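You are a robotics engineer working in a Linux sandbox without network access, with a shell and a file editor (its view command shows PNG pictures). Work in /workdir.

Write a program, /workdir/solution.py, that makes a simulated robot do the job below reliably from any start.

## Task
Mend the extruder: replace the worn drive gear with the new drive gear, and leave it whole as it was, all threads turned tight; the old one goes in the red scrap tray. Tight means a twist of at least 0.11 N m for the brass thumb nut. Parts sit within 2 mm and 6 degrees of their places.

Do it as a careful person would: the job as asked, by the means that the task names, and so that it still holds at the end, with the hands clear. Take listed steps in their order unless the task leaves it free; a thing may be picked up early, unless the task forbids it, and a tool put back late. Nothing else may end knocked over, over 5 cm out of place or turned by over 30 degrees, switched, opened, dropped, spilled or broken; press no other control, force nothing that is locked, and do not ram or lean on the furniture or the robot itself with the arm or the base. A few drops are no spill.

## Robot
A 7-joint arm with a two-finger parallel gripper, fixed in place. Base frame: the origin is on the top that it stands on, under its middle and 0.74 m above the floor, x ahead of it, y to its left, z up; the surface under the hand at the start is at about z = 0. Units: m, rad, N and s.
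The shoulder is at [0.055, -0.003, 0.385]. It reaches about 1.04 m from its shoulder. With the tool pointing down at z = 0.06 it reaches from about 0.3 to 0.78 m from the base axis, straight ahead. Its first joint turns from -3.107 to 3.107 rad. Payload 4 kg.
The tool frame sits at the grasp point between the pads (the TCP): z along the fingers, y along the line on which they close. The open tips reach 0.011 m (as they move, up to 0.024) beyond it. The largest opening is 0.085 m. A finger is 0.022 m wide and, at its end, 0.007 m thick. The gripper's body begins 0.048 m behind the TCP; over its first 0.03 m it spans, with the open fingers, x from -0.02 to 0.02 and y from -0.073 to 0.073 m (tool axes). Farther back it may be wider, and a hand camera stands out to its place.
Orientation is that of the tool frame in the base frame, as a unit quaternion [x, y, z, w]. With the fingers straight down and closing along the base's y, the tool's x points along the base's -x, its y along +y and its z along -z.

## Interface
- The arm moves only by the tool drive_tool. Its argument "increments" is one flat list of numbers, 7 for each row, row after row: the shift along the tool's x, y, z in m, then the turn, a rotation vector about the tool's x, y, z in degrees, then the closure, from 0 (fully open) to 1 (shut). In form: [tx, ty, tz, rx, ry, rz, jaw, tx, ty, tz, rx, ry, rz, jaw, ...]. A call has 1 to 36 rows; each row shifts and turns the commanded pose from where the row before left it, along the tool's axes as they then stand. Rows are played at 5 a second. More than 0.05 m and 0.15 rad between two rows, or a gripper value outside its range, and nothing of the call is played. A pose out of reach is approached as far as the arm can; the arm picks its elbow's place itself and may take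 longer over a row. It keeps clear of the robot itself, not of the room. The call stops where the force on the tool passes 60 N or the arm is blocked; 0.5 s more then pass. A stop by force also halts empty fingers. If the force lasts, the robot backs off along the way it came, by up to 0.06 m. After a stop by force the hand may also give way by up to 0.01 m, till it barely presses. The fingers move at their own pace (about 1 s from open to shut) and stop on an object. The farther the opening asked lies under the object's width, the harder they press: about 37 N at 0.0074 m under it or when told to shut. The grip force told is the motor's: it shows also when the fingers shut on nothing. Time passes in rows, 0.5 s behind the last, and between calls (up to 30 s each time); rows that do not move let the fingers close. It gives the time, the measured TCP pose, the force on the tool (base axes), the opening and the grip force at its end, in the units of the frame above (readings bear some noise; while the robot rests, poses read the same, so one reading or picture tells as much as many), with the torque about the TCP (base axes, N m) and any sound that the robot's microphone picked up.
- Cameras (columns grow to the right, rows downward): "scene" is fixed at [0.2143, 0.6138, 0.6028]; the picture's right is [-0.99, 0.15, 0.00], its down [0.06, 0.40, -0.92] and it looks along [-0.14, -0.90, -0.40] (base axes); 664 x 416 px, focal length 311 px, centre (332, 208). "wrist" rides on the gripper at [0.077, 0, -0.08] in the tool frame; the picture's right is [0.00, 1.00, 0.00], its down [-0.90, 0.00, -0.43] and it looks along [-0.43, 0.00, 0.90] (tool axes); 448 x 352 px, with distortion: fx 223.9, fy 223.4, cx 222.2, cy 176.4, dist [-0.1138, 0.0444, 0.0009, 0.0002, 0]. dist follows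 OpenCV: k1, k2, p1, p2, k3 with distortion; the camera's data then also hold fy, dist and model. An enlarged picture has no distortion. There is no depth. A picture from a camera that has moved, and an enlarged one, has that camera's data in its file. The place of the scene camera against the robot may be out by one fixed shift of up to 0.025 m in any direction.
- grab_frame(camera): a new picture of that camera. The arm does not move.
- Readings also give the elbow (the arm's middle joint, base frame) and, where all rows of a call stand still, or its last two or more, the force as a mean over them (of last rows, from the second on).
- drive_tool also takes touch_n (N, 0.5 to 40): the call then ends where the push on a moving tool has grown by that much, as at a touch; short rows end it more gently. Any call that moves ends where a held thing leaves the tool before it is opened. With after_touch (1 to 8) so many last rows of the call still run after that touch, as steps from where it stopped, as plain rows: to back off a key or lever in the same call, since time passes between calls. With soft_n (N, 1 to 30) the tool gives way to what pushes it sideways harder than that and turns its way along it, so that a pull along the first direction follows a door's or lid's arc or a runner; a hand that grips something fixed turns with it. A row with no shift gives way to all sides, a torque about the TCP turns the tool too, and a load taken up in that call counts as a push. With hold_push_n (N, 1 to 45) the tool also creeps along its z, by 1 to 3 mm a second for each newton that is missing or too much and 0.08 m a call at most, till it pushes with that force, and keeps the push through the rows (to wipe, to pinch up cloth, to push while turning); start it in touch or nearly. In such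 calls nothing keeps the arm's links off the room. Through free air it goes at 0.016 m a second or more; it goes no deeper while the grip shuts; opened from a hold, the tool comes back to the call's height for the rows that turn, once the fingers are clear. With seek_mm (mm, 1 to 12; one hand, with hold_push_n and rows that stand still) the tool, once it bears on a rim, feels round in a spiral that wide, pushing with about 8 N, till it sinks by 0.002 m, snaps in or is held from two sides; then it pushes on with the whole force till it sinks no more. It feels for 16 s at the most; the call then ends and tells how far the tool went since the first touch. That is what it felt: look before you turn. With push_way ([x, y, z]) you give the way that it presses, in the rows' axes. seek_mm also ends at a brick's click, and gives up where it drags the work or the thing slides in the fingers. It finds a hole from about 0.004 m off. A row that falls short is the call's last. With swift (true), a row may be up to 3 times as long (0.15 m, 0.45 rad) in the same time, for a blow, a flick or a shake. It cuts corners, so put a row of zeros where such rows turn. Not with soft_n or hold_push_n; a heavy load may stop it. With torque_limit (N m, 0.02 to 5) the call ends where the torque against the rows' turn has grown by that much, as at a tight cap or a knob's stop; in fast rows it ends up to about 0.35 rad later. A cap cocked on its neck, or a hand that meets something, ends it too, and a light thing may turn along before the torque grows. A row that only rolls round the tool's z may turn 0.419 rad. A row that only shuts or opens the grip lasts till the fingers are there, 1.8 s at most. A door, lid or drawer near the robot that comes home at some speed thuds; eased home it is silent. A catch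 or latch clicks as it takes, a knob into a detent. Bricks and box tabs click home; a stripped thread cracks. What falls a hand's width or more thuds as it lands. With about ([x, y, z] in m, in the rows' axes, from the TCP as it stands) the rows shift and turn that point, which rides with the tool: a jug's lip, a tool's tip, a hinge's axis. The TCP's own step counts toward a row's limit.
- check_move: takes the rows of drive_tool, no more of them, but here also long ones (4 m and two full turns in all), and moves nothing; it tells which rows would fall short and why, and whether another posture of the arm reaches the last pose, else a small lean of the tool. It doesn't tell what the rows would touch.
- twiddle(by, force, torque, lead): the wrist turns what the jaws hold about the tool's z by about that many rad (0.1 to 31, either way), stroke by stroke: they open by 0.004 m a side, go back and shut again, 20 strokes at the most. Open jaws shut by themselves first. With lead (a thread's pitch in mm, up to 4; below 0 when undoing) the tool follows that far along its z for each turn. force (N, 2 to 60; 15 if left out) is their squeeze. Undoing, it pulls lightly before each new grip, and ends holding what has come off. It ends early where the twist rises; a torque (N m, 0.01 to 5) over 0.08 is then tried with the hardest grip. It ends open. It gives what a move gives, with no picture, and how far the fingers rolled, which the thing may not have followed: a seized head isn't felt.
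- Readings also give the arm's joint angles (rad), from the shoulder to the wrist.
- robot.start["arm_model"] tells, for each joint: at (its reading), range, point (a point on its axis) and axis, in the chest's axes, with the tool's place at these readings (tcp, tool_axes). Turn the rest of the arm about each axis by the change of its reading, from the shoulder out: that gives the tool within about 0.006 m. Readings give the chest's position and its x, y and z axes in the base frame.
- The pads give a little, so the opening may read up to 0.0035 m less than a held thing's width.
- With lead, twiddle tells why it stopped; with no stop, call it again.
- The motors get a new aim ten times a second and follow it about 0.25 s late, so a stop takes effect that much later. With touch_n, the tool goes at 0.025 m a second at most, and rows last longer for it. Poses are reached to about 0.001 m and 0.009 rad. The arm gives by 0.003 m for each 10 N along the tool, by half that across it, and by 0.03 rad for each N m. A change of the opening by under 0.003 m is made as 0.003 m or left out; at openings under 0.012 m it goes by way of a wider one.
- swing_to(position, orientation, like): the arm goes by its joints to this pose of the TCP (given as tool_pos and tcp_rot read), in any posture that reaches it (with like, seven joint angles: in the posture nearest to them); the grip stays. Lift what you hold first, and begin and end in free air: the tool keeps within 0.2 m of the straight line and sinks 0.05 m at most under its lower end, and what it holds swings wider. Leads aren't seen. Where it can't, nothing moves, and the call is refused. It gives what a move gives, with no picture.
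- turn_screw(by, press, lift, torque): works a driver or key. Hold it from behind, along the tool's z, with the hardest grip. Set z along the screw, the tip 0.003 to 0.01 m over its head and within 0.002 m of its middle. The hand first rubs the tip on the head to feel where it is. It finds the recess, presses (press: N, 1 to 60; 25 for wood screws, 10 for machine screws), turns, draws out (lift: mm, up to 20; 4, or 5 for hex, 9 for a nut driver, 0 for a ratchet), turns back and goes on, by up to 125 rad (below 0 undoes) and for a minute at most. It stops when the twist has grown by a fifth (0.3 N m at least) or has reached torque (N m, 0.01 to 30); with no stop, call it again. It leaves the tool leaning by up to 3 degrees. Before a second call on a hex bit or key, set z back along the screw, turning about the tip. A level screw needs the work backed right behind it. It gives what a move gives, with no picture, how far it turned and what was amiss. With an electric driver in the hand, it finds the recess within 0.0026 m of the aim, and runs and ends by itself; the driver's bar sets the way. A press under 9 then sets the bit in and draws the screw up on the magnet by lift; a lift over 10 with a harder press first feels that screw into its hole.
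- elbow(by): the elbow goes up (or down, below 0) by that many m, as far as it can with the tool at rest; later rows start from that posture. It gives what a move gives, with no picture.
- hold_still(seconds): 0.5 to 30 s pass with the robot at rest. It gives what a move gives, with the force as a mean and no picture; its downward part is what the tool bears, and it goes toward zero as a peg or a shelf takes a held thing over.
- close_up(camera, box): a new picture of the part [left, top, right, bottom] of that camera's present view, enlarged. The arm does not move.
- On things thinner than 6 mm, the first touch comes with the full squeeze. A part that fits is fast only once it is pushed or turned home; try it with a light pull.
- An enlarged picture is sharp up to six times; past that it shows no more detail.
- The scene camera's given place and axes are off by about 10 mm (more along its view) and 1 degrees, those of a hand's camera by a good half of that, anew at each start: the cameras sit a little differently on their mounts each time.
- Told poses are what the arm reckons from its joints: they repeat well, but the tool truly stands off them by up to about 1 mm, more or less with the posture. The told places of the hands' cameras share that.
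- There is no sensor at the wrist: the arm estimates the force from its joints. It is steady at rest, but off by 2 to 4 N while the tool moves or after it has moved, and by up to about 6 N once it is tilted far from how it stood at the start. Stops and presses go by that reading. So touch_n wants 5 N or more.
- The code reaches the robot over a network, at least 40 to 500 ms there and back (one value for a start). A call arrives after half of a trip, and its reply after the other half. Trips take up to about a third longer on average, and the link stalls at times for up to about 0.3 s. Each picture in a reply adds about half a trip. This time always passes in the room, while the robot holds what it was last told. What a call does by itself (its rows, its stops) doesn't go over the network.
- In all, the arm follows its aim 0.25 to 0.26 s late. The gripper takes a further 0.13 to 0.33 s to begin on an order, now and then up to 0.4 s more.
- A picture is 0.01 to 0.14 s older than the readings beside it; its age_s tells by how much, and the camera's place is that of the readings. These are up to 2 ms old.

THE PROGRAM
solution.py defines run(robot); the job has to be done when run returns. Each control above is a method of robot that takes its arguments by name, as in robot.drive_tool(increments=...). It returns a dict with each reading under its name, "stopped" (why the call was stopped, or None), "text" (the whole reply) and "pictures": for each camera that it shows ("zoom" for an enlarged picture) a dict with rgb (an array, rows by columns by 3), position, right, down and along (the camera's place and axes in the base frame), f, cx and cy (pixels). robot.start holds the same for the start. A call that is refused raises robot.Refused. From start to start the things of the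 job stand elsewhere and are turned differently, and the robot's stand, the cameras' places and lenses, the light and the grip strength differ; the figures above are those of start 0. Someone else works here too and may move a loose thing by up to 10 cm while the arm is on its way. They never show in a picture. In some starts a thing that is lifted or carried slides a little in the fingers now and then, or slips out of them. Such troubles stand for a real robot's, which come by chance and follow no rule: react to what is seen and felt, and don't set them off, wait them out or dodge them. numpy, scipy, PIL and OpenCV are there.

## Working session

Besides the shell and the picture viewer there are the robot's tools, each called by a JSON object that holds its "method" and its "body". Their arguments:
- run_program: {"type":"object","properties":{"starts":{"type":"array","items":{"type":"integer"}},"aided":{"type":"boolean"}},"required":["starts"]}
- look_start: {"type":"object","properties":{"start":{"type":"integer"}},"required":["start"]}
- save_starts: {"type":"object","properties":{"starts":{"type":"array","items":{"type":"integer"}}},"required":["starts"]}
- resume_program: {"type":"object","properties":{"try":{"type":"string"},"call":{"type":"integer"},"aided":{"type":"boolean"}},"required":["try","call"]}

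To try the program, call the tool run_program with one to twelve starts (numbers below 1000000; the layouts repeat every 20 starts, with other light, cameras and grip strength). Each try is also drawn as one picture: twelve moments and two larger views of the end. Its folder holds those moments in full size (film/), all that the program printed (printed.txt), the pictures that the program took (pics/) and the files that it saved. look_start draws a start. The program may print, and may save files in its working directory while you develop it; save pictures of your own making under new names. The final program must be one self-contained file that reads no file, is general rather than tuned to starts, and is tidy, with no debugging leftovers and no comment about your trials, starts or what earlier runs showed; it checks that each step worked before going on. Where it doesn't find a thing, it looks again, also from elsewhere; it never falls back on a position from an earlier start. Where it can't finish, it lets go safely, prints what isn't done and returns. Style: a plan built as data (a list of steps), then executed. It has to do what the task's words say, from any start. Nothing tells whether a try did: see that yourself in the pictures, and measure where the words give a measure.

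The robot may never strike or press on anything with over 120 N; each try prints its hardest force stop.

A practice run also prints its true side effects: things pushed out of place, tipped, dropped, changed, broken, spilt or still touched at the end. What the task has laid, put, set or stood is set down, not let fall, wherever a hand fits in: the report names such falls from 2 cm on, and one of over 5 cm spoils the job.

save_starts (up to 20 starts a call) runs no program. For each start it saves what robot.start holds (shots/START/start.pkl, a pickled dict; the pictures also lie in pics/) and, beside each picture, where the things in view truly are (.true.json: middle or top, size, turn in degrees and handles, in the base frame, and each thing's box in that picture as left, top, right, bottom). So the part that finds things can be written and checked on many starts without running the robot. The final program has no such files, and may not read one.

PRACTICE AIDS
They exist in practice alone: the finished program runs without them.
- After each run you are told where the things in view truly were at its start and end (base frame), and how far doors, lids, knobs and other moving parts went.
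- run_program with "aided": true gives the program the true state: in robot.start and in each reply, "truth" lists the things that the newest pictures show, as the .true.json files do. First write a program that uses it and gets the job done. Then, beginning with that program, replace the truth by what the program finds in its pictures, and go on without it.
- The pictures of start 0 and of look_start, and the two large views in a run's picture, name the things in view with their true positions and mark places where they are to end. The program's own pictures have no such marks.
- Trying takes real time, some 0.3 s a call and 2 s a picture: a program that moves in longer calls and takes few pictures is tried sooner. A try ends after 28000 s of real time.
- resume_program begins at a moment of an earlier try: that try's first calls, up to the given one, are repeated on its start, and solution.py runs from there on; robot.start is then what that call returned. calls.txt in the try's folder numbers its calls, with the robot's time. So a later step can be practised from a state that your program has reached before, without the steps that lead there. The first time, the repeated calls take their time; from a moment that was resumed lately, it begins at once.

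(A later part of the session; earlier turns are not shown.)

{"method": "run_program", "body": {"starts": [0,1,2,3,4,5,10,17], "aided": true}}

```text
start 0: the program ran to its end; ended at 811 s after 388 calls; force stops 0; side effects: none; picture: runs/013_start0/film.png
truly, at the start (base frame, m): new drive gear middle [0.348, -0.345, 0.007], turned 75.0 degrees; extruder heat sink middle [0.282, -0.43, 0.069], turned 90.0 degrees; extruder fan middle [0.282, -0.43, 0.079], turned 90.0 degrees; brass thumb nut middle [0.298, -0.446, 0.089], turned 90.0 degrees; brass thumb nut middle [0.266, -0.414, 0.089], turned 90.0 degrees; red scrap tray top [0.392, -0.57, 0.004], turned 90.0 degrees; leaflet middle [0.105, -0.35, 0.133], turned 91.0 degrees; red scrap tray middle [0.392, -0.57, 0.01], turned 90.0 degrees; nozzle case middle [0.377, -0.725, 0.025], turned 90.0 degrees; nozzle wire case middle [0.442, -0.75, 0.031], turned 90.0 degrees
truly, at the end (base frame, m): extruder heat sink middle [0.282, -0.43, 0.069], turned 90.0 degrees; extruder fan middle [0.282, -0.43, 0.08], turned 90.0 degrees; brass thumb nut middle [0.298, -0.446, 0.089], turned -108.0 degrees; brass thumb nut middle [0.266, -0.414, 0.089], turned -85.0 degrees; worn drive gear middle [0.392, -0.569, 0.011], turned 90.0 degrees; red scrap tray top [0.392, -0.571, 0.004], turned 90.0 degrees; red scrap tray middle [0.392, -0.571, 0.01], turned 90.0 degrees; leaflet middle [0.105, -0.35, 0.133], turned 91.0 degrees; nozzle case middle [0.377, -0.725, 0.025], turned 90.0 degrees; nozzle wire case middle [0.442, -0.75, 0.031], turned 90.0 degrees
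Stopped: the front nut did not come tight. Not done: screw on the front nut; inspect the extruder.

start 1: the program ran to its end; ended at 848 s after 387 calls; force stops 0; side effects: none; picture: runs/013_start1/film.png
truly, at the start (base frame, m): new drive gear middle [0.171, 0.242, 0.007], turned -158.0 degrees; extruder heat sink middle [0.317, 0.15, 0.069], turned -135.0 degrees; extruder fan middle [0.317, 0.15, 0.079], turned -135.0 degrees; brass thumb nut middle [0.317, 0.172, 0.089], turned -135.0 degrees; brass thumb nut middle [0.317, 0.128, 0.089], turned -135.0 degrees; red scrap tray top [0.338, 0.327, 0.004], turned -135.0 degrees; leaflet middle [0.438, -0.102, 0.133], turned -142.0 degrees
truly, at the end (base frame, m): extruder heat sink middle [0.316, 0.149, 0.069], turned -135.0 degrees; extruder fan middle [0.316, 0.15, 0.08], turned -136.0 degrees; brass thumb nut middle [0.317, 0.172, 0.089], turned 35.0 degrees; brass thumb nut middle [0.317, 0.128, 0.089], turned 25.0 degrees; worn drive gear middle [0.336, 0.327, 0.011], turned -135.0 degrees; red scrap tray top [0.338, 0.327, 0.004], turned -135.0 degrees; red scrap tray middle [0.338, 0.327, 0.01], turned -135.0 degrees; nozzle case middle [0.458, 0.426, 0.025], turned -135.0 degrees; leaflet middle [0.438, -0.102, 0.133], turned -142.0 degrees; nozzle wire case middle [0.43, 0.489, 0.031], turned -135.0 degrees
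Stopped: the front nut did not come tight. Not done: screw on the front nut; inspect the extruder.

start 2: the program ran to its end; ended at 759 s after 372 calls; force stops 0; side effects: none; picture: runs/013_start2/film.png
truly, at the start (base frame, m): new drive gear middle [0.335, 0.059, 0.007], turned -150.0 degrees; extruder heat sink middle [0.33, -0.118, 0.069], turned -180.0 degrees; extruder fan middle [0.33, -0.118, 0.079], turned -180.0 degrees; brass thumb nut middle [0.346, -0.102, 0.089], turned -180.0 degrees; brass thumb nut middle [0.314, -0.134, 0.089], turned -180.0 degrees; red scrap tray top [0.47, -0.008, 0.004], turned -180.0 degrees; leaflet middle [0.225, -0.353, 0.133], turned 163.0 degrees
truly, at the end (base frame, m): extruder heat sink middle [0.329, -0.118, 0.069], turned -180.0 degrees; extruder fan middle [0.33, -0.118, 0.08], turned 180.0 degrees; brass thumb nut middle [0.346, -0.102, 0.089], turned 8.0 degrees; brass thumb nut middle [0.314, -0.134, 0.089], turned 4.0 degrees; worn drive gear middle [0.468, -0.008, 0.011], turned -180.0 degrees; red scrap tray top [0.47, -0.008, 0.004], turned -180.0 degrees; red scrap tray middle [0.47, -0.008, 0.01], turned -180.0 degrees; leaflet middle [0.225, -0.353, 0.133], turned 163.0 degrees; nozzle case middle [0.625, -0.023, 0.025], turned -180.0 degrees; nozzle wire case middle [0.65, 0.042, 0.031], turned -180.0 degrees
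Stopped: the front nut did not come tight. Not done: screw on the front nut; inspect the extruder.

start 3: the program ran to its end; ended at 807 s after 415 calls; force stops 0; side effects: none; picture: runs/013_start3/film.png
truly, at the start (base frame, m): new drive gear middle [0.388, 0.372, 0.007], turned -170.0 degrees; extruder heat sink middle [0.43, 0.282, 0.069], turned -180.0 degrees; extruder fan middle [0.43, 0.282, 0.079], turned -180.0 degrees; brass thumb nut middle [0.446, 0.298, 0.089], turned -180.0 degrees; brass thumb nut middle [0.414, 0.266, 0.089], turned -180.0 degrees; red scrap tray top [0.57, 0.392, 0.004], turned 180.0 degrees; red scrap tray middle [0.57, 0.392, 0.01], turned 180.0 degrees
truly, at the end (base frame, m): extruder heat sink middle [0.43, 0.283, 0.069], turned 180.0 degrees; extruder fan middle [0.429, 0.281, 0.08], turned 180.0 degrees; brass thumb nut middle [0.446, 0.298, 0.089], turned -2.0 degrees; brass thumb nut middle [0.414, 0.266, 0.089], turned -57.0 degrees; worn drive gear middle [0.569, 0.393, 0.011], turned 180.0 degrees; red scrap tray top [0.57, 0.392, 0.004], turned -180.0 degrees; red scrap tray middle [0.57, 0.392, 0.01], turned -180.0 degrees; leaflet middle [0.386, 0.056, 0.133], turned 172.0 degrees; nozzle case middle [0.725, 0.377, 0.025], turned 180.0 degrees; nozzle wire case middle [0.75, 0.442, 0.031], turned 180.0 degrees

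start 4: the program ran to its end; ended at 641 s after 359 calls; force stops 0; side effects: none; picture: runs/013_start4/film.png
truly, at the start (base frame, m): new drive gear middle [0.353, 0.392, 0.007], turned 168.0 degrees; extruder heat sink middle [0.43, 0.282, 0.069], turned -180.0 degrees; extruder fan middle [0.43, 0.282, 0.079], turned -180.0 degrees; brass thumb nut middle [0.446, 0.298, 0.089], turned -180.0 degrees; brass thumb nut middle [0.414, 0.266, 0.089], turned -180.0 degrees; red scrap tray top [0.57, 0.392, 0.004], turned 180.0 degrees; leaflet middle [0.418, 0.014, 0.133], turned 169.0 degrees; red scrap tray middle [0.57, 0.392, 0.01], turned 180.0 degrees; nozzle case middle [0.725, 0.377, 0.025], turned 180.0 degrees
truly, at the end (base frame, m): extruder heat sink middle [0.43, 0.282, 0.069], turned 180.0 degrees; extruder fan middle [0.431, 0.282, 0.08], turned 180.0 degrees; brass thumb nut middle [0.447, 0.417, 0.009], turned -9.0 degrees; brass thumb nut middle [0.414, 0.266, 0.089], turned -6.0 degrees; worn drive gear middle [0.569, 0.392, 0.011], turned 180.0 degrees; red scrap tray top [0.57, 0.392, 0.004], turned 180.0 degrees; red scrap tray middle [0.57, 0.392, 0.01], turned 180.0 degrees; nozzle case middle [0.725, 0.377, 0.025], turned 180.0 degrees; leaflet middle [0.418, 0.014, 0.133], turned 169.0 degrees; nozzle wire case middle [0.75, 0.442, 0.031], turned 180.0 degrees
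Stopped: the front nut was not found. Not done: screw on the front nut; inspect the extruder.

start 5: the program ran to its end; ended at 745 s after 360 calls; force stops 0; side effects: none; picture: runs/013_start5/film.png
truly, at the start (base frame, m): new drive gear middle [0.441, -0.345, 0.007], turned 89.0 degrees; extruder heat sink middle [0.332, -0.43, 0.069], turned 90.0 degrees; extruder fan middle [0.332, -0.43, 0.079], turned 90.0 degrees; brass thumb nut middle [0.347, -0.446, 0.089], turned 90.0 degrees; brass thumb nut middle [0.316, -0.415, 0.089], turned 90.0 degrees; red scrap tray top [0.442, -0.57, 0.004], turned 90.0 degrees; leaflet middle [0.147, -0.348, 0.133], turned 101.0 degrees; red scrap tray middle [0.442, -0.57, 0.01], turned 90.0 degrees
truly, at the end (base frame, m): extruder heat sink middle [0.332, -0.43, 0.069], turned 90.0 degrees; extruder fan middle [0.332, -0.429, 0.08], turned 90.0 degrees; brass thumb nut middle [0.347, -0.446, 0.089], turned -95.0 degrees; brass thumb nut middle [0.316, -0.415, 0.089], turned -86.0 degrees; worn drive gear middle [0.443, -0.569, 0.011], turned 90.0 degrees; red scrap tray top [0.442, -0.57, 0.004], turned 90.0 degrees; red scrap tray middle [0.442, -0.57, 0.01], turned 90.0 degrees; leaflet middle [0.147, -0.348, 0.133], turned 101.0 degrees; nozzle case middle [0.427, -0.725, 0.025], turned 90.0 degrees; nozzle wire case middle [0.492, -0.75, 0.031], turned 90.0 degrees

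start 10: the program ran to its end; ended at 848 s after 386 calls; force stops 0; side effects: none; picture: runs/013_start10/film.png
truly, at the start (base frame, m): new drive gear middle [0.448, 0.384, 0.007], turned 173.0 degrees; extruder heat sink middle [0.43, 0.282, 0.069], turned -180.0 degrees; extruder fan middle [0.43, 0.282, 0.079], turned -180.0 degrees; brass thumb nut middle [0.446, 0.298, 0.089], turned -180.0 degrees; brass thumb nut middle [0.414, 0.266, 0.089], turned -180.0 degrees; red scrap tray top [0.57, 0.392, 0.004], turned 180.0 degrees; leaflet middle [0.41, 0.083, 0.133], turned -173.0 degrees; red scrap tray middle [0.57, 0.392, 0.01], turned 180.0 degrees; nozzle case middle [0.725, 0.377, 0.025], turned 180.0 degrees
truly, at the end (base frame, m): extruder heat sink middle [0.43, 0.282, 0.069], turned -180.0 degrees; extruder fan middle [0.43, 0.282, 0.08], turned 180.0 degrees; brass thumb nut middle [0.446, 0.298, 0.089], turned -55.0 degrees; brass thumb nut middle [0.414, 0.266, 0.089], turned -22.0 degrees; worn drive gear middle [0.569, 0.392, 0.011], turned -180.0 degrees; red scrap tray top [0.57, 0.392, 0.004], turned -180.0 degrees; red scrap tray middle [0.57, 0.392, 0.01], turned -180.0 degrees; leaflet middle [0.41, 0.083, 0.133], turned -173.0 degrees; nozzle case middle [0.725, 0.377, 0.025], turned 180.0 degrees; nozzle wire case middle [0.75, 0.442, 0.031], turned 180.0 degrees

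start 17: the program ran to its end; ended at 720 s after 371 calls; force stops 0; side effects: none; picture: runs/013_start17/film.png
truly, at the start (base frame, m): new drive gear middle [0.443, -0.453, 0.007], turned 64.0 degrees; extruder heat sink middle [0.282, -0.43, 0.069], turned 90.0 degrees; extruder fan middle [0.282, -0.43, 0.079], turned 90.0 degrees; brass thumb nut middle [0.297, -0.446, 0.089], turned 90.0 degrees; brass thumb nut middle [0.266, -0.415, 0.089], turned 90.0 degrees; red scrap tray top [0.392, -0.57, 0.004], turned 90.0 degrees; leaflet middle [0.0, -0.367, 0.133], turned 110.0 degrees; red scrap tray middle [0.392, -0.57, 0.01], turned 90.0 degrees
truly, at the end (base frame, m): extruder heat sink middle [0.281, -0.43, 0.069], turned 90.0 degrees; extruder fan middle [0.282, -0.431, 0.08], turned 90.0 degrees; brass thumb nut middle [0.266, -0.415, 0.089], turned -92.0 degrees; brass thumb nut middle [0.345, -0.299, 0.009], turned -134.0 degrees; worn drive gear middle [0.391, -0.569, 0.011], turned 90.0 degrees; red scrap tray top [0.392, -0.57, 0.004], turned 90.0 degrees; red scrap tray middle [0.392, -0.57, 0.01], turned 90.0 degrees; nozzle case middle [0.377, -0.725, 0.025], turned 90.0 degrees; nozzle wire case middle [0.442, -0.75, 0.031], turned 90.0 degrees; leaflet middle [0.0, -0.367, 0.133], turned 110.0 degrees
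Stopped: the front nut was not found. Not done: screw on the front nut; inspect the extruder.
```

```bash
cd /workdir; for s in 0 1 2 3 4 5 10 17; do echo "== $s"; grep -E "twist_nut" runs/013_start$s/log.txt | sed -E 's/.*twist_nut\(([0-9])\) -> ([-0-9.e]+).*/\1:\2/' | tr '\n' ' '; echo; grep -E "^ *[0-9]+ +[0-9.]+ +(!|> trace|> find\()|seek_mm|sound|stopped[^ ]|left" runs/013_start$s/log.txt | cut -c1-330; done
```

```text
== 0
6:0.03 6:-0.02 6:-0.01 6:0.18 1:0.14 6:-0.05 6:0.11 6:-0.08 6:-0.05 6:-0.08 6:-0.1 6:0.04 6:0.04 6:-0.1 6:-0.16 6:-0.19 6:0.04 6:-0.01 6:0.02 
  33   31.6  > find(new gear)
 386  808.6   ! screw_on Unfinished('the front nut did not come tight')
 386  808.6  ! put_on Unfinished('the front nut did not come tight')
== 1
6:-0.15 6:-0.08 6:0.19 1:0.05 6:-0.29 6:0.01 6:-0.16 6:-0.03 6:0.12 6:0.17 1:0.16 6:-0.01 6:-0.08 6:0.07 6:0.05 6:-0.24 6:-0.37 6:-0.13 6:-0.2 6:-0.16 6:-0.19 6:0.1 6:0.04 6:0.1 6:-0.08 
  25   32.8  > find(new gear)
 385  845.3   ! screw_on Unfinished('the front nut did not come tight')
 385  845.3  ! put_on Unfinished('the front nut did not come tight')
== 2
6:-0.06 6:0 6:0.13 1:0.21 6:0 6:-0.04 6:0.06 6:-0.07 6:-0.12 6:-0.01 6:0.05 6:0.05 6:0.05 6:-0.04 6:-0.09 6:0.11 6:0.05 6:0.15 
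  25   29.3  > find(new gear)
 370  756.3   ! screw_on Unfinished('the front nut did not come tight')
 370  756.3  ! put_on Unfinished('the front nut did not come tight')
== 3
6:0.06 6:-0.08 6:0.07 6:0.11 6:0.25 1:0.33 6:0.05 6:0.07 6:0.06 6:0.24 1:0.32 
  24   27.6  > find(new gear)
 268  475.9    ~drive 4 ['hold_push_n', 'seek_mm'] p=[ 15.5  16.2 114. ] y=180.1 F=[0.2, 0.5, -0.7] Tz=0.12 w=17.7 g=38.7 j3=0.17 ['the tool went since the first touch: [0.0026, 0.0, -0.0069]', 'stopped in row 4: it sank and bears again, or is held from two sides; the commanded pose is now the measured one']
 276  489.0    ~drive 4 ['hold_push_n', 'seek_mm'] p=[ 15.4  16.4 113.9] y=180.2 F=[-0.5, -0.3, -1.0] Tz=0.02 w=17.7 g=39.0 j3=0.15 ['the tool went since the first touch: [0.0024, -0.0003, -0.0068]', 'stopped in row 4: it sank and bears again, or is held from two sides; the commanded pose is now the measured one']
 284  502.0    ~drive 4 ['hold_push_n', 'seek_mm'] p=[ 15.5  16.6 114.2] y=180.2 F=[0.0, -0.7, -0.6] Tz=0.02 w=17.7 g=38.8 j3=0.14 ['the tool went since the first touch: [0.0023, -0.0009, -0.0067]', 'stopped in row 4: it sank and bears again, or is held from two sides; the commanded pose is now the measured one']
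== 4
6:0.06 6:-0.08 6:-0.03 6:0.08 6:0.01 6:0.16 1:0.16 
  26   26.7  > find(new gear)
 323  606.9    ~drive 8  p=[-14.8 -24.  139.7] y=186.0 F=[-1.0, 0.1, 0.4] Tz=-0.05 w=0.0 g=31.3 j3=0.17 ['heard: thud', 'stopped in row 7: the held thing left the tool; the commanded pose is now the measured one']
 324  608.3   ! insert Slipped()
 324  608.3  ! put_on Slipped()
 324  608.3  > trace(front nut)
 326  609.2   > find(front nut)
 358  638.2   ! find Unfinished('the front nut was not found')
 358  638.2  ! trace Unfinished('the front nut was not found')
== 5
6:0.04 6:-0.01 6:0.24 1:0.17 6:0.08 6:-0.05 6:-0.03 6:0 6:0.13 1:0.18 
  26   27.2  > find(new gear)
== 10
6:-0.05 6:0.16 1:-0.03 6:-0.11 6:0.03 6:-0.12 6:0.04 6:0.07 6:0.14 1:0.18 6:-0.02 6:0.05 6:-0.09 6:0.19 1:0.26 
  26   31.7  > find(new gear)
== 17
6:0.09 6:-0.07 6:0.24 1:0.24 
  33   38.3  > find(new gear)
 271  518.4    ~drive 4  p=[ 15.2  15.  139.9] y=180.0 F=[-0.3, -1.1, -1.1] Tz=-0.04 w=0.0 g=30.3 j3=0.23 ['heard: thud', 'stopped in row 4: the held thing left the tool; the commanded pose is now the measured one']
 272  520.0   ! insert Slipped()
 272  520.0  ! put_on Slipped()
 272  520.0  > trace(rear nut)
 274  521.1   > find(rear nut)
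 338  678.3    > find(front nut)
 370  716.5    ! find Unfinished('the front nut was not found')
 370  716.5   ! pick_up Unfinished('the front nut was not found')
 370  716.5  ! put_on Unfinished('the front nut was not found')
```

```bash
cd /workdir && awk '/> screw_on\(front/{f=1} f' runs/013_start0/log.txt | grep -v "search\|on_seat" | cut -c1-120 | head -60;  grep -h "nut_top(front" -B1 runs/013_start0/log.txt | grep on_seat | cut -c1-170
```

```text
 334  605.7   > screw_on(front nut)
 334  605.7    > over_nut(front nut)
 335  607.3     ~drive 4  p=[-15.6 -15.9 139.9] y=160.1 F=[0.5, -1.1, 0.8] Tz=0.01 w=24.8 g=0.0 j3=0.35 
 336  608.1     ~drive 1  p=[-15.6 -15.8 125.7] y=160.1 F=[0.3, 0.8, 0.6] Tz=0.07 w=24.8 g=0.0 j3=0.34 
 337  609.4     ~drive 4 ['touch_n'] p=[-15.2 -15.2 109.1] y=160.3 F=[1.6, 0.1, 0.7] Tz=-0.01 w=24.8 g=0.0 j3=0.33 
 338  610.4     ~drive 2  p=[-15.4 -15.3 109.6] y=160.3 F=[1.6, 0.1, 0.7] Tz=-0.01 w=24.8 g=0.0 j3=0.33 
 339  611.4     ~drive 2  p=[-15.4 -15.2 109.5] y=160.3 F=[1.6, 0.1, 0.7] Tz=-0.01 w=24.8 g=0.2 j3=0.33 
 340  611.4    = nut_top(front nut) -> 0.09735 
 340  611.4    > strokes(4, -1, 0.0015)
 341  624.1     ~drive 32  p=[-15.  -15.  109.3] y=160.1 F=[0.5, 0.3, 0.6] Tz=-0.04 w=24.4 g=0.1 j3=0.32 
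 342  636.6     ~drive 32  p=[-15.2 -15.1 109.2] y=159.9 F=[-0.2, 0.7, 0.6] Tz=0.07 w=25.5 g=0.0 j3=0.34 
 343  637.6     ~drive 2  p=[-15.3 -15.2 109.3] y=159.9 F=[-0.2, 0.7, 0.5] Tz=0.07 w=25.5 g=0.0 j3=0.34 
 344  637.6    = nut_top(front nut) -> 0.0965 
 344  637.6    > strokes(4, -1, 0.0015)
 345  650.5     ~drive 32  p=[-15.6 -15.5 109.4] y=159.9 F=[1.6, -0.1, 1.0] Tz=0.07 w=24.8 g=0.0 j3=0.33 
 346  662.8     ~drive 32  p=[-15.9 -15.3 109.3] y=159.8 F=[2.2, 0.5, 0.1] Tz=0.06 w=24.8 g=0.0 j3=0.32 
 347  663.8     ~drive 2  p=[-16.  -15.4 109.5] y=159.8 F=[2.3, 0.6, 0.1] Tz=0.06 w=24.8 g=0.1 j3=0.32 
 348  663.8    = nut_top(front nut) -> 0.09528 
 348  663.8    > strokes(4, -1, 0.0015)
 349  676.7     ~drive 32  p=[-15.7 -15.3 109.2] y=159.9 F=[0.8, 0.6, -0.2] Tz=0.12 w=24.4 g=0.0 j3=0.34 
 350  689.2     ~drive 32  p=[-15.7 -15.2 109.2] y=159.9 F=[0.0, 0.0, 1.9] Tz=0.02 w=24.8 g=0.2 j3=0.33 
 351  690.2     ~drive 2  p=[-15.8 -15.3 109.4] y=160.1 F=[0.0, 0.0, 1.9] Tz=0.02 w=24.8 g=0.1 j3=0.33 
 352  690.2    = nut_top(front nut) -> 0.09417 
 352  690.2    > strokes(1, -1, 0.0015)
 353  697.1     ~drive 16  p=[-15.4 -15.3 109.8] y=160.1 F=[0.7, 0.3, 2.1] Tz=0.12 w=24.4 g=0.1 j3=0.35 
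 354  698.1     ~drive 2  p=[-15.4 -15.3 110.1] y=160.1 F=[0.6, 0.7, 2.0] Tz=0.14 w=24.4 g=0.0 j3=0.35 
 355  698.1    = nut_top(front nut) -> 0.09425 
 355  698.1    > strokes(1, -1, 0.0015)
 356  705.0     ~drive 16  p=[-15.3 -15.4 109.3] y=160.1 F=[0.3, -0.5, 1.4] Tz=0.13 w=25.5 g=0.1 j3=0.33 
 357  706.0     ~drive 2  p=[-15.5 -15.3 109.5] y=160.1 F=[0.3, -0.5, 1.4] Tz=0.13 w=25.5 g=0.1 j3=0.33 
 358  706.0    = nut_top(front nut) -> 0.09348 
 359  712.0     ~drive 15  p=[-15.6 -15.5 109.6] y=159.8 F=[1.1, 0.3, 1.1] Tz=0.18 w=17.3 g=37.1 j3=0.37 
 360  713.4     ~drive 2  p=[-15.6 -15.5 109.5] y=159.8 F=[1.4, -0.3, 1.1] Tz=0.23 w=25.5 g=0.1 j3=0.37 
 360  713.4    = twist_nut(6) -> -0.05 
 361  719.4     ~drive 15  p=[-15.6 -15.5 109.6] y=159.8 F=[0.8, -0.1, -0.1] Tz=0.04 w=17.7 g=36.7 j3=0.45 
 362  720.6     ~drive 2  p=[-15.6 -15.5 109.5] y=159.8 F=[0.9, 0.5, -0.2] Tz=-0.07 w=24.8 g=0.1 j3=0.45 
 362  720.6    = twist_nut(6) -> 0.11 
 363  726.8     ~drive 15  p=[-15.6 -15.5 109.6] y=159.9 F=[-0.2, 0.0, -0.6] Tz=-0.03 w=17.9 g=37.3 j3=0.45 
 364  728.2     ~drive 2  p=[-15.6 -15.5 109.6] y=159.9 F=[0.3, 0.1, -0.6] Tz=0.05 w=24.8 g=0.0 j3=0.45 
 364  728.2    = twist_nut(6) -> -0.08 
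 365  734.2     ~drive 15  p=[-15.5 -15.6 109.6] y=160.0 F=[-0.4, 0.5, 0.5] Tz=0.08 w=17.9 g=36.8 j3=0.45 
 366  735.5     ~drive 2  p=[-15.5 -15.6 109.6] y=160.0 F=[0.0, 0.2, 0.1] Tz=0.13 w=24.8 g=0.0 j3=0.45 
 366  735.5    = twist_nut(6) -> -0.05 
 367  741.4     ~drive 15  p=[-15.4 -15.5 109.8] y=159.9 F=[-0.3, 1.2, 3.1] Tz=0.06 w=17.9 g=37.0 j3=0.45 
 368  742.8     ~drive 2  p=[-15.5 -15.6 109.7] y=159.9 F=[0.7, 0.5, 1.6] Tz=0.14 w=24.8 g=0.1 j3=0.46 
 368  742.8    = twist_nut(6) -> -0.08 
 369  748.6     ~drive 15  p=[-15.3 -15.6 109.7] y=159.9 F=[1.4, 2.3, 0.6] Tz=-0.03 w=17.9 g=36.8 j3=0.46 
 370  750.0     ~drive 2  p=[-15.9 -15.8 109.9] y=159.9 F=[1.2, 1.1, 0.6] Tz=0.07 w=24.8 g=0.2 j3=0.46 
 370  750.0    = twist_nut(6) -> -0.1 
 371  755.8     ~drive 15  p=[-15.5 -15.7 109.7] y=160.1 F=[1.5, -0.1, -0.3] Tz=0.05 w=17.9 g=37.2 j3=0.45 
 372  757.2     ~drive 2  p=[-15.5 -15.7 109.7] y=159.9 F=[2.0, 0.2, -0.2] Tz=0.01 w=24.8 g=0.1 j3=0.45 
 372  757.2    = twist_nut(6) -> 0.04 
 373  763.0     ~drive 15  p=[-15.7 -15.7 109.9] y=159.9 F=[-0.3, 0.1, 0.2] Tz=-0.01 w=17.9 g=37.1 j3=0.45 
 374  764.4     ~drive 2  p=[-15.7 -15.7 109.9] y=159.9 F=[0.1, 0.4, 0.2] Tz=-0.05 w=24.8 g=0.2 j3=0.45 
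 374  764.4    = twist_nut(6) -> 0.04 
 375  770.4     ~drive 15  p=[-15.4 -15.9 109.6] y=159.9 F=[1.4, 0.8, 0.9] Tz=-0.17 w=17.9 g=37.1 j3=0.45 
 376  771.7     ~drive 2  p=[-15.5 -15.8 109.8] y=159.9 F=[1.2, 0.4, 0.8] Tz=-0.07 w=24.8 g=0.1 j3=0.45 
 376  771.7    = twist_nut(6) -> -0.1 
 377  778.1     ~drive 15  p=[-15.8 -15.6 109.8] y=159.9 F=[1.7, 2.3, 1.0] Tz=-0.03 w=17.9 g=36.7 j3=0.45 
 378  779.5     ~drive 2  p=[-15.9 -15.7 109.9] y=159.9 F=[2.3, 0.5, 0.1] Tz=0.13 w=24.8 g=0.0 j3=0.45 
  46   44.1      = on_seat(front nut, 0.013) -> <[-15.5 -15.4  93.1] 5.4 s1.00> true nut [-16.3 -15.9  93. ] yaw 0 tilt 0
  54  112.2       = on_seat(front nut, 0.013) -> <[-15.4 -15.3  96.7] -1.1 s1.07> true nut [-16.3 -14.9  97. ] yaw -79 tilt 0
  63  131.2       = on_seat(front nut, 0.013) -> <[-15.4 -15.2  97.3] -1.2 s1.05> true nut [-16.3 -14.9  97. ] yaw -151 tilt 0
  72  150.1       = on_seat(front nut, 0.013) -> <[-15.4 -15.2  97.3] -3.1 s1.03> true nut [-16.3 -14.9  98. ] yaw 136 tilt 0
 340  611.4     = on_seat(front nut, 0.013) -> <[-15.5 -15.4  97.3] 12.2 s1.02> true nut [-16.3 -14.9  98. ] yaw 151 tilt 0
 344  637.6     = on_seat(front nut, 0.013) -> <[-15.4 -15.3  96.5] 11.5 s1.05> true nut [-16.3 -14.9  97. ] yaw -66 tilt 0
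 348  663.8     = on_seat(front nut, 0.013) -> <[-15.5 -15.4  95.3] -6.3 s1.08> true nut [-16.3 -14.9  95. ] yaw 78 tilt 0
 352  690.2     = on_seat(front nut, 0.013) -> <[-15.5 -15.5  94.2] 11.7 s1.07> true nut [-16.3 -14.9  94. ] yaw -138 tilt 0
 355  698.1     = on_seat(front nut, 0.013) -> <[-15.4 -15.3  94.2] -4.8 s1.03> true nut [-16.3 -14.9  94. ] yaw 80 tilt 0
 358  706.0     = on_seat(front nut, 0.013) -> <[-15.4 -15.2  93.5] 12.9 s1.02> true nut [-16.3 -14.9  94. ] yaw -65 tilt 0
```

```bash
cd /workdir && ls && cat build.sh && cat src/a_head.py src/b_view.py
```

```text
build.sh
dev
final.py
mont.py
overview.py
pics
runs
shots
solution.py
src
start0
#!/bin/sh
cd /workdir
cat src/*.py > final.py
if [ "$1" = final ]; then cp final.py solution.py; else cat final.py dev/harness.py $1 > solution.py; fi
python3 -c "import ast;ast.parse(open('solution.py').read())" && wc -l final.py
"""Mend the extruder: swap its worn drive gear for the new one and close it up again."""
from dataclasses import dataclass

import cv2
import numpy as np
from scipy.optimize import least_squares, minimize
from scipy.spatial.transform import Rotation

MM = 0.001
UP = np.array([0.0, 0.0, 1.0])
TRAY_SIZE = np.array([0.09, 0.07, 0.02])


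class Unfinished(Exception):
    """A step cannot be done."""


class Slipped(Exception):
    """The held part has left the fingers."""


def rotation(vector):
    return Rotation.from_rotvec(vector).as_matrix()


def about_z(yaw):
    return rotation(yaw * UP)


def wrap(angle, period=2 * np.pi):
    return (angle + period / 2) % period - period / 2


def at_height(point, z):
    return np.array([point[0], point[1], z])


def apart(a, b):
    return float(np.hypot(a[0] - b[0], a[1] - b[1]))


def heading(axes):
    return float(np.arctan2(axes[1, 0], axes[0, 0]))


# ---------------------------------------------------------------- the parts
# An outline lists edge samples of a part's top face: rows of point and tangent, in mm from
# the middle of that face.

def circle(radius, count, x=0.0, y=0.0, z=0.0):
    angle = np.linspace(0, 2 * np.pi, count, endpoint=False)
    cos, sin, zero = np.cos(angle), np.sin(angle), np.zeros(count)
    return np.c_[x + radius * cos, y + radius * sin, z + zero, -sin, cos, zero]


def line(start, end, count):
    start, way = np.array([*start, 0.0]), np.array([end[0] - start[0], end[1] - start[1], 0.0])
    share = (np.arange(count)[:, None] + 0.5) / count
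    return np.c_[start + share * way, np.tile(way / np.linalg.norm(way), (count, 1))]


def repeated(outline, count):
    turns = [about_z(2 * np.pi * k / count).T for k in range(count)]
    return np.vstack([np.c_[outline[:, :3] @ turn, outline[:, 3:] @ turn] for turn in turns])


def teeth(root, tip, count, crest, gap):
    """A toothed rim; crest and gap are the shares of a pitch that lie flat at tip and root."""
    shares = [-crest / 2, crest / 2, (1 - gap) / 2, (1 + gap) / 2, 1 - crest / 2]
    corners = [(radius * np.cos(2 * np.pi * share / count), radius * np.sin(2 * np.pi * share / count))
               for radius, share in zip([tip, tip, root, root, tip], shares)]
    return repeated(np.vstack([line(a, b, 1) for a, b in zip(corners, corners[1:])]), count)


def fan_outline():
    quarter = [line((20, -16), (20, 16), 10), circle(2.25, 10, 15.5, 15.5),
               line((10, 1.1), (17, 1.1), 2), line((10, -1.1), (17, -1.1), 2)]
    return np.vstack([repeated(np.vstack(quarter), 4), circle(8.0, 60), circle(17.6, 28)])


def sink_outline():
    half = [circle(2.25, 12, 15.5, 15.5, -8.5)]
    for k in range(11):
        x = (k - 5) * 3.87
        first, last = (-12 if k < 2 else -20), (12 if k > 8 else 20)
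        half += [line((x + 0.65, first), (x + 0.65, last), 10 if k in (0, 10) else 4),
                 line((x - 0.6, last), (x + 0.6, last), 3)]
    return repeated(np.vstack(half), 2)


def cover_outline():
    """The fan with both nuts on it."""
    fan = fan_outline()
    hidden = np.linalg.norm(np.abs(fan[:, :2]) - 15.5, axis=1) < 11
    nut = np.vstack([circle(radius, 20, 15.5, 15.5, 9) for radius in (2.25, 3.75)])
    return np.vstack([fan[~(hidden & (fan[:, 0] * fan[:, 1] > 0))], repeated(nut, 2)])


@dataclass(frozen=True, eq=False)
class Shape:
    outline: np.ndarray
    period: float  # the turn after which the outline repeats
    grain: float  # the size of its finest detail
    width: float  # between the fingers
    height: float = 0.0
    grip_z: float = 0.0  # the TCP's height over the underside in a grip
    gap: float = 0.0  # how much wider than the part the fingers open
    round: bool = False


NUT = Shape(np.vstack([circle(2.25, 40), circle(3.25, 16), circle(3.75, 16), teeth(8.0, 8.85, 20, 0.2, 0.42)]),
            2 * np.pi / 20, 0.25 * MM, 18 * MM, 9 * MM, 26 * MM, 7 * MM, True)
GEAR = Shape(np.vstack([circle(2.68, 60), teeth(6.27, 6.98, 26, 0.25, 0.3)]),
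             2 * np.pi / 26, 0.2 * MM, 13.6 * MM, 14 * MM, 30 * MM, 4.6 * MM, True)
FAN = Shape(fan_outline(), np.pi / 2, 0.5 * MM, 40 * MM, 10 * MM, 25 * MM, 12 * MM, False)
SINK = Shape(sink_outline(), np.pi, 0.4 * MM, 40 * MM, 11 * MM, 24.5 * MM, 12 * MM, False)
COVER = Shape(cover_outline(), np.pi, 0.5 * MM, 40 * MM)
HUB = Shape(circle(8.0, 48), 0.0, 0.7 * MM, 16 * MM)


# ---------------------------------------------------------------- seeing

@dataclass
class Pose:
    """The middle of a part's top face, its axes, and how well its outline matched there."""
    position: np.ndarray
    axes: np.ndarray
    score: float = 0.0


def peaks(values, size):
    """Flat indices of the local maxima of a map, the highest first."""
    values = values.astype(np.float32)
    tops = np.flatnonzero(values >= cv2.dilate(values, np.ones((size, size), np.uint8)))
    return tops[np.argsort(-values.ravel()[tops])]


def table_grid(middle, half, step, z=0.0):
    steps = np.arange(-half, half + 1e-9, step)
    return np.stack(np.meshgrid(middle[0] + steps, middle[1] + steps, z), -1)[:, :, 0]


class View:
    """A picture of the hand's camera; mount is that camera's true shift and turn off its told place."""

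    def __init__(self, picture, mount):
        self.picture = picture
        self.rgb = np.asarray(picture["rgb"])
        self.fields = {}
        self.set_mount(mount)

    def set_mount(self, mount):
        left, _, right = np.linalg.svd(np.array([self.picture[key] for key in ("right", "down", "along")]).T)
        self.axes = left @ right @ rotation(mount[3:])
        self.eye = np.array(self.picture["position"]) + left @ right @ mount[:3]

    def pixels(self, points):
        local = (np.asarray(points) - self.eye) @ self.axes
        depth = np.maximum(local[..., 2], 1e-3)
        x, y = local[..., 0] / depth, local[..., 1] / depth
        data = self.picture
        if data.get("dist") is not None:
            k1, k2, p1, p2, k3 = data["dist"]
            r2 = np.minimum(x * x + y * y, 2.5)
            scale = 1 + r2 * (k1 + r2 * (k2 + r2 * k3))
            x, y = (x * scale + 2 * p1 * x * y + p2 * (r2 + 2 * x * x),
                    y * scale + 2 * p2 * x * y + p1 * (r2 + 2 * y * y))
        return np.stack([data["cx"] + data["f"] * x, data["cy"] + data.get("fy", data["f"]) * y], -1)

    def scale(self, point):
        """Pixels to a metre at that point."""
        return self.picture["f"] / max((point - self.eye) @ self.axes[:, 2], 1e-3)

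    def along_sight(self, point, z):
        """Where the line of sight through the point has the height z."""
        return self.eye + (point - self.eye) * (z - self.eye[2]) / (point[2] - self.eye[2])

    def sample(self, image, points):
        return cv2.remap(image, self.pixels(points).astype(np.float32), None, cv2.INTER_LINEAR)

    def balanced(self):
        """The picture in units of the bench's colour, taken to be that of its bright pixels."""
        image = cv2.GaussianBlur(self.rgb.astype(np.float32), (0, 0), 0.7)
        light = image.min(2)
        return image / (np.median(image[light >= np.percentile(light, 70)], axis=0) + 1)

    def edges(self, blur):
        """Edge direction (as a doubled angle) times edge strength relative to the surroundings."""
        blur = round(max(blur, 0.8), 1)
        if blur not in self.fields:
            image = cv2.GaussianBlur(np.sqrt(self.rgb.astype(np.float32) + 8), (0, 0), blur)
            dx, dy = cv2.Sobel(image, cv2.CV_32F, 1, 0), cv2.Sobel(image, cv2.CV_32F, 0, 1)
            energy = (dx * dx + dy * dy).sum(2)
            around = cv2.GaussianBlur(energy, (0, 0), 2.5 * blur)
            norm = np.sqrt(energy * (around + 6 * np.percentile(around, 20) + 0.02)) + 1e-6
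            self.fields[blur] = np.dstack([(dx * dx - dy * dy).sum(2) / norm, 2 * (dx * dy).sum(2) / norm])
        return self.fields[blur]

    def match(self, outline, pose, shifts, blur):
        """How well the outline lies on the picture's edges, for each shift of the pose."""
        points = pose.position + outline[:, :3] @ pose.axes.T * MM
        tangent = self.pixels(points + outline[:, 3:] @ pose.axes.T * 1e-4) - self.pixels(points)
        doubled = 2 * np.arctan2(tangent[:, 1], tangent[:, 0])
        wanted = -np.c_[np.cos(doubled), np.sin(doubled)].astype(np.float32).ravel() / len(outline)
        field = self.edges(blur * self.scale(pose.position))
        return np.concatenate([self.sample(field, batch[:, None] + points).reshape(len(batch), -1) @ wanted
                               for batch in np.array_split(shifts, len(shifts) // 4000 + 1)])

    def search(self, shape, guess, reach, spread=np.pi):
        """The best level pose within reach of the guess, turned from it by spread at most."""
        steps = np.arange(-reach, reach + 1e-9, 1.4 * shape.grain)
        shifts = np.stack(np.meshgrid(steps, steps, 0.0), -1).reshape(-1, 3)
        spread = min(spread, shape.period / 2)
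        turns = int(np.ceil(spread * shape.width / (2.4 * shape.grain)))
        found = []
        for turn in spread * np.arange(-turns, turns + 1, 2) / max(turns, 1):
            axes = about_z(turn) @ guess.axes
            scores = self.match(shape.outline, Pose(guess.position, axes), shifts, shape.grain)
            found += [Pose(guess.position + shifts[k], axes, scores[k])
                      for k in peaks(scores.reshape(len(steps), -1), 5)[:3]]
        best = sorted(found, key=lambda pose: -pose.score)[:5]
        return max((self.refine(shape, pose, lift=True) for pose in best), key=lambda pose: pose.score)

    def refine(self, shape, guess, lift=False, hinge=None):
        """The best pose next to the guess; its height may change with lift, its lean about a hinge."""
        sight = (guess.position - self.eye) / abs(guess.position[2] - self.eye[2])
        radius = shape.width / 2
        moves = [[1, 0, 0, 0, 0, 0], [0, 1, 0, 0, 0, 0], [0, 0, 0, *guess.axes[:, 2] / radius]]
        if lift:
            moves.append([*sight * 0.06 / radius, 0, 0, 0])
        if hinge is not None:
            moves.append([0, 0, 0, *hinge / radius])
        moves = np.array(moves) * shape.grain

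        def moved(amounts):
            change = amounts @ moves
            return Pose(guess.position + change[:3], rotation(change[3:]) @ guess.axes)

        amounts, still = np.zeros(len(moves)), np.zeros((1, 3))
        for blur in (shape.grain, 0.45 * shape.grain):
            result = minimize(lambda x: -self.match(shape.outline, moved(x), still, blur)[0], amounts,
                              method="Nelder-Mead",
                              options={"initial_simplex": np.vstack([amounts, amounts + 0.7 * np.eye(len(moves))]),
                                       "xatol": 0.02, "fatol": 1e-3})
            amounts = result.x
        pose = moved(amounts)
        pose.score = float(-result.fun)
        return pose
```

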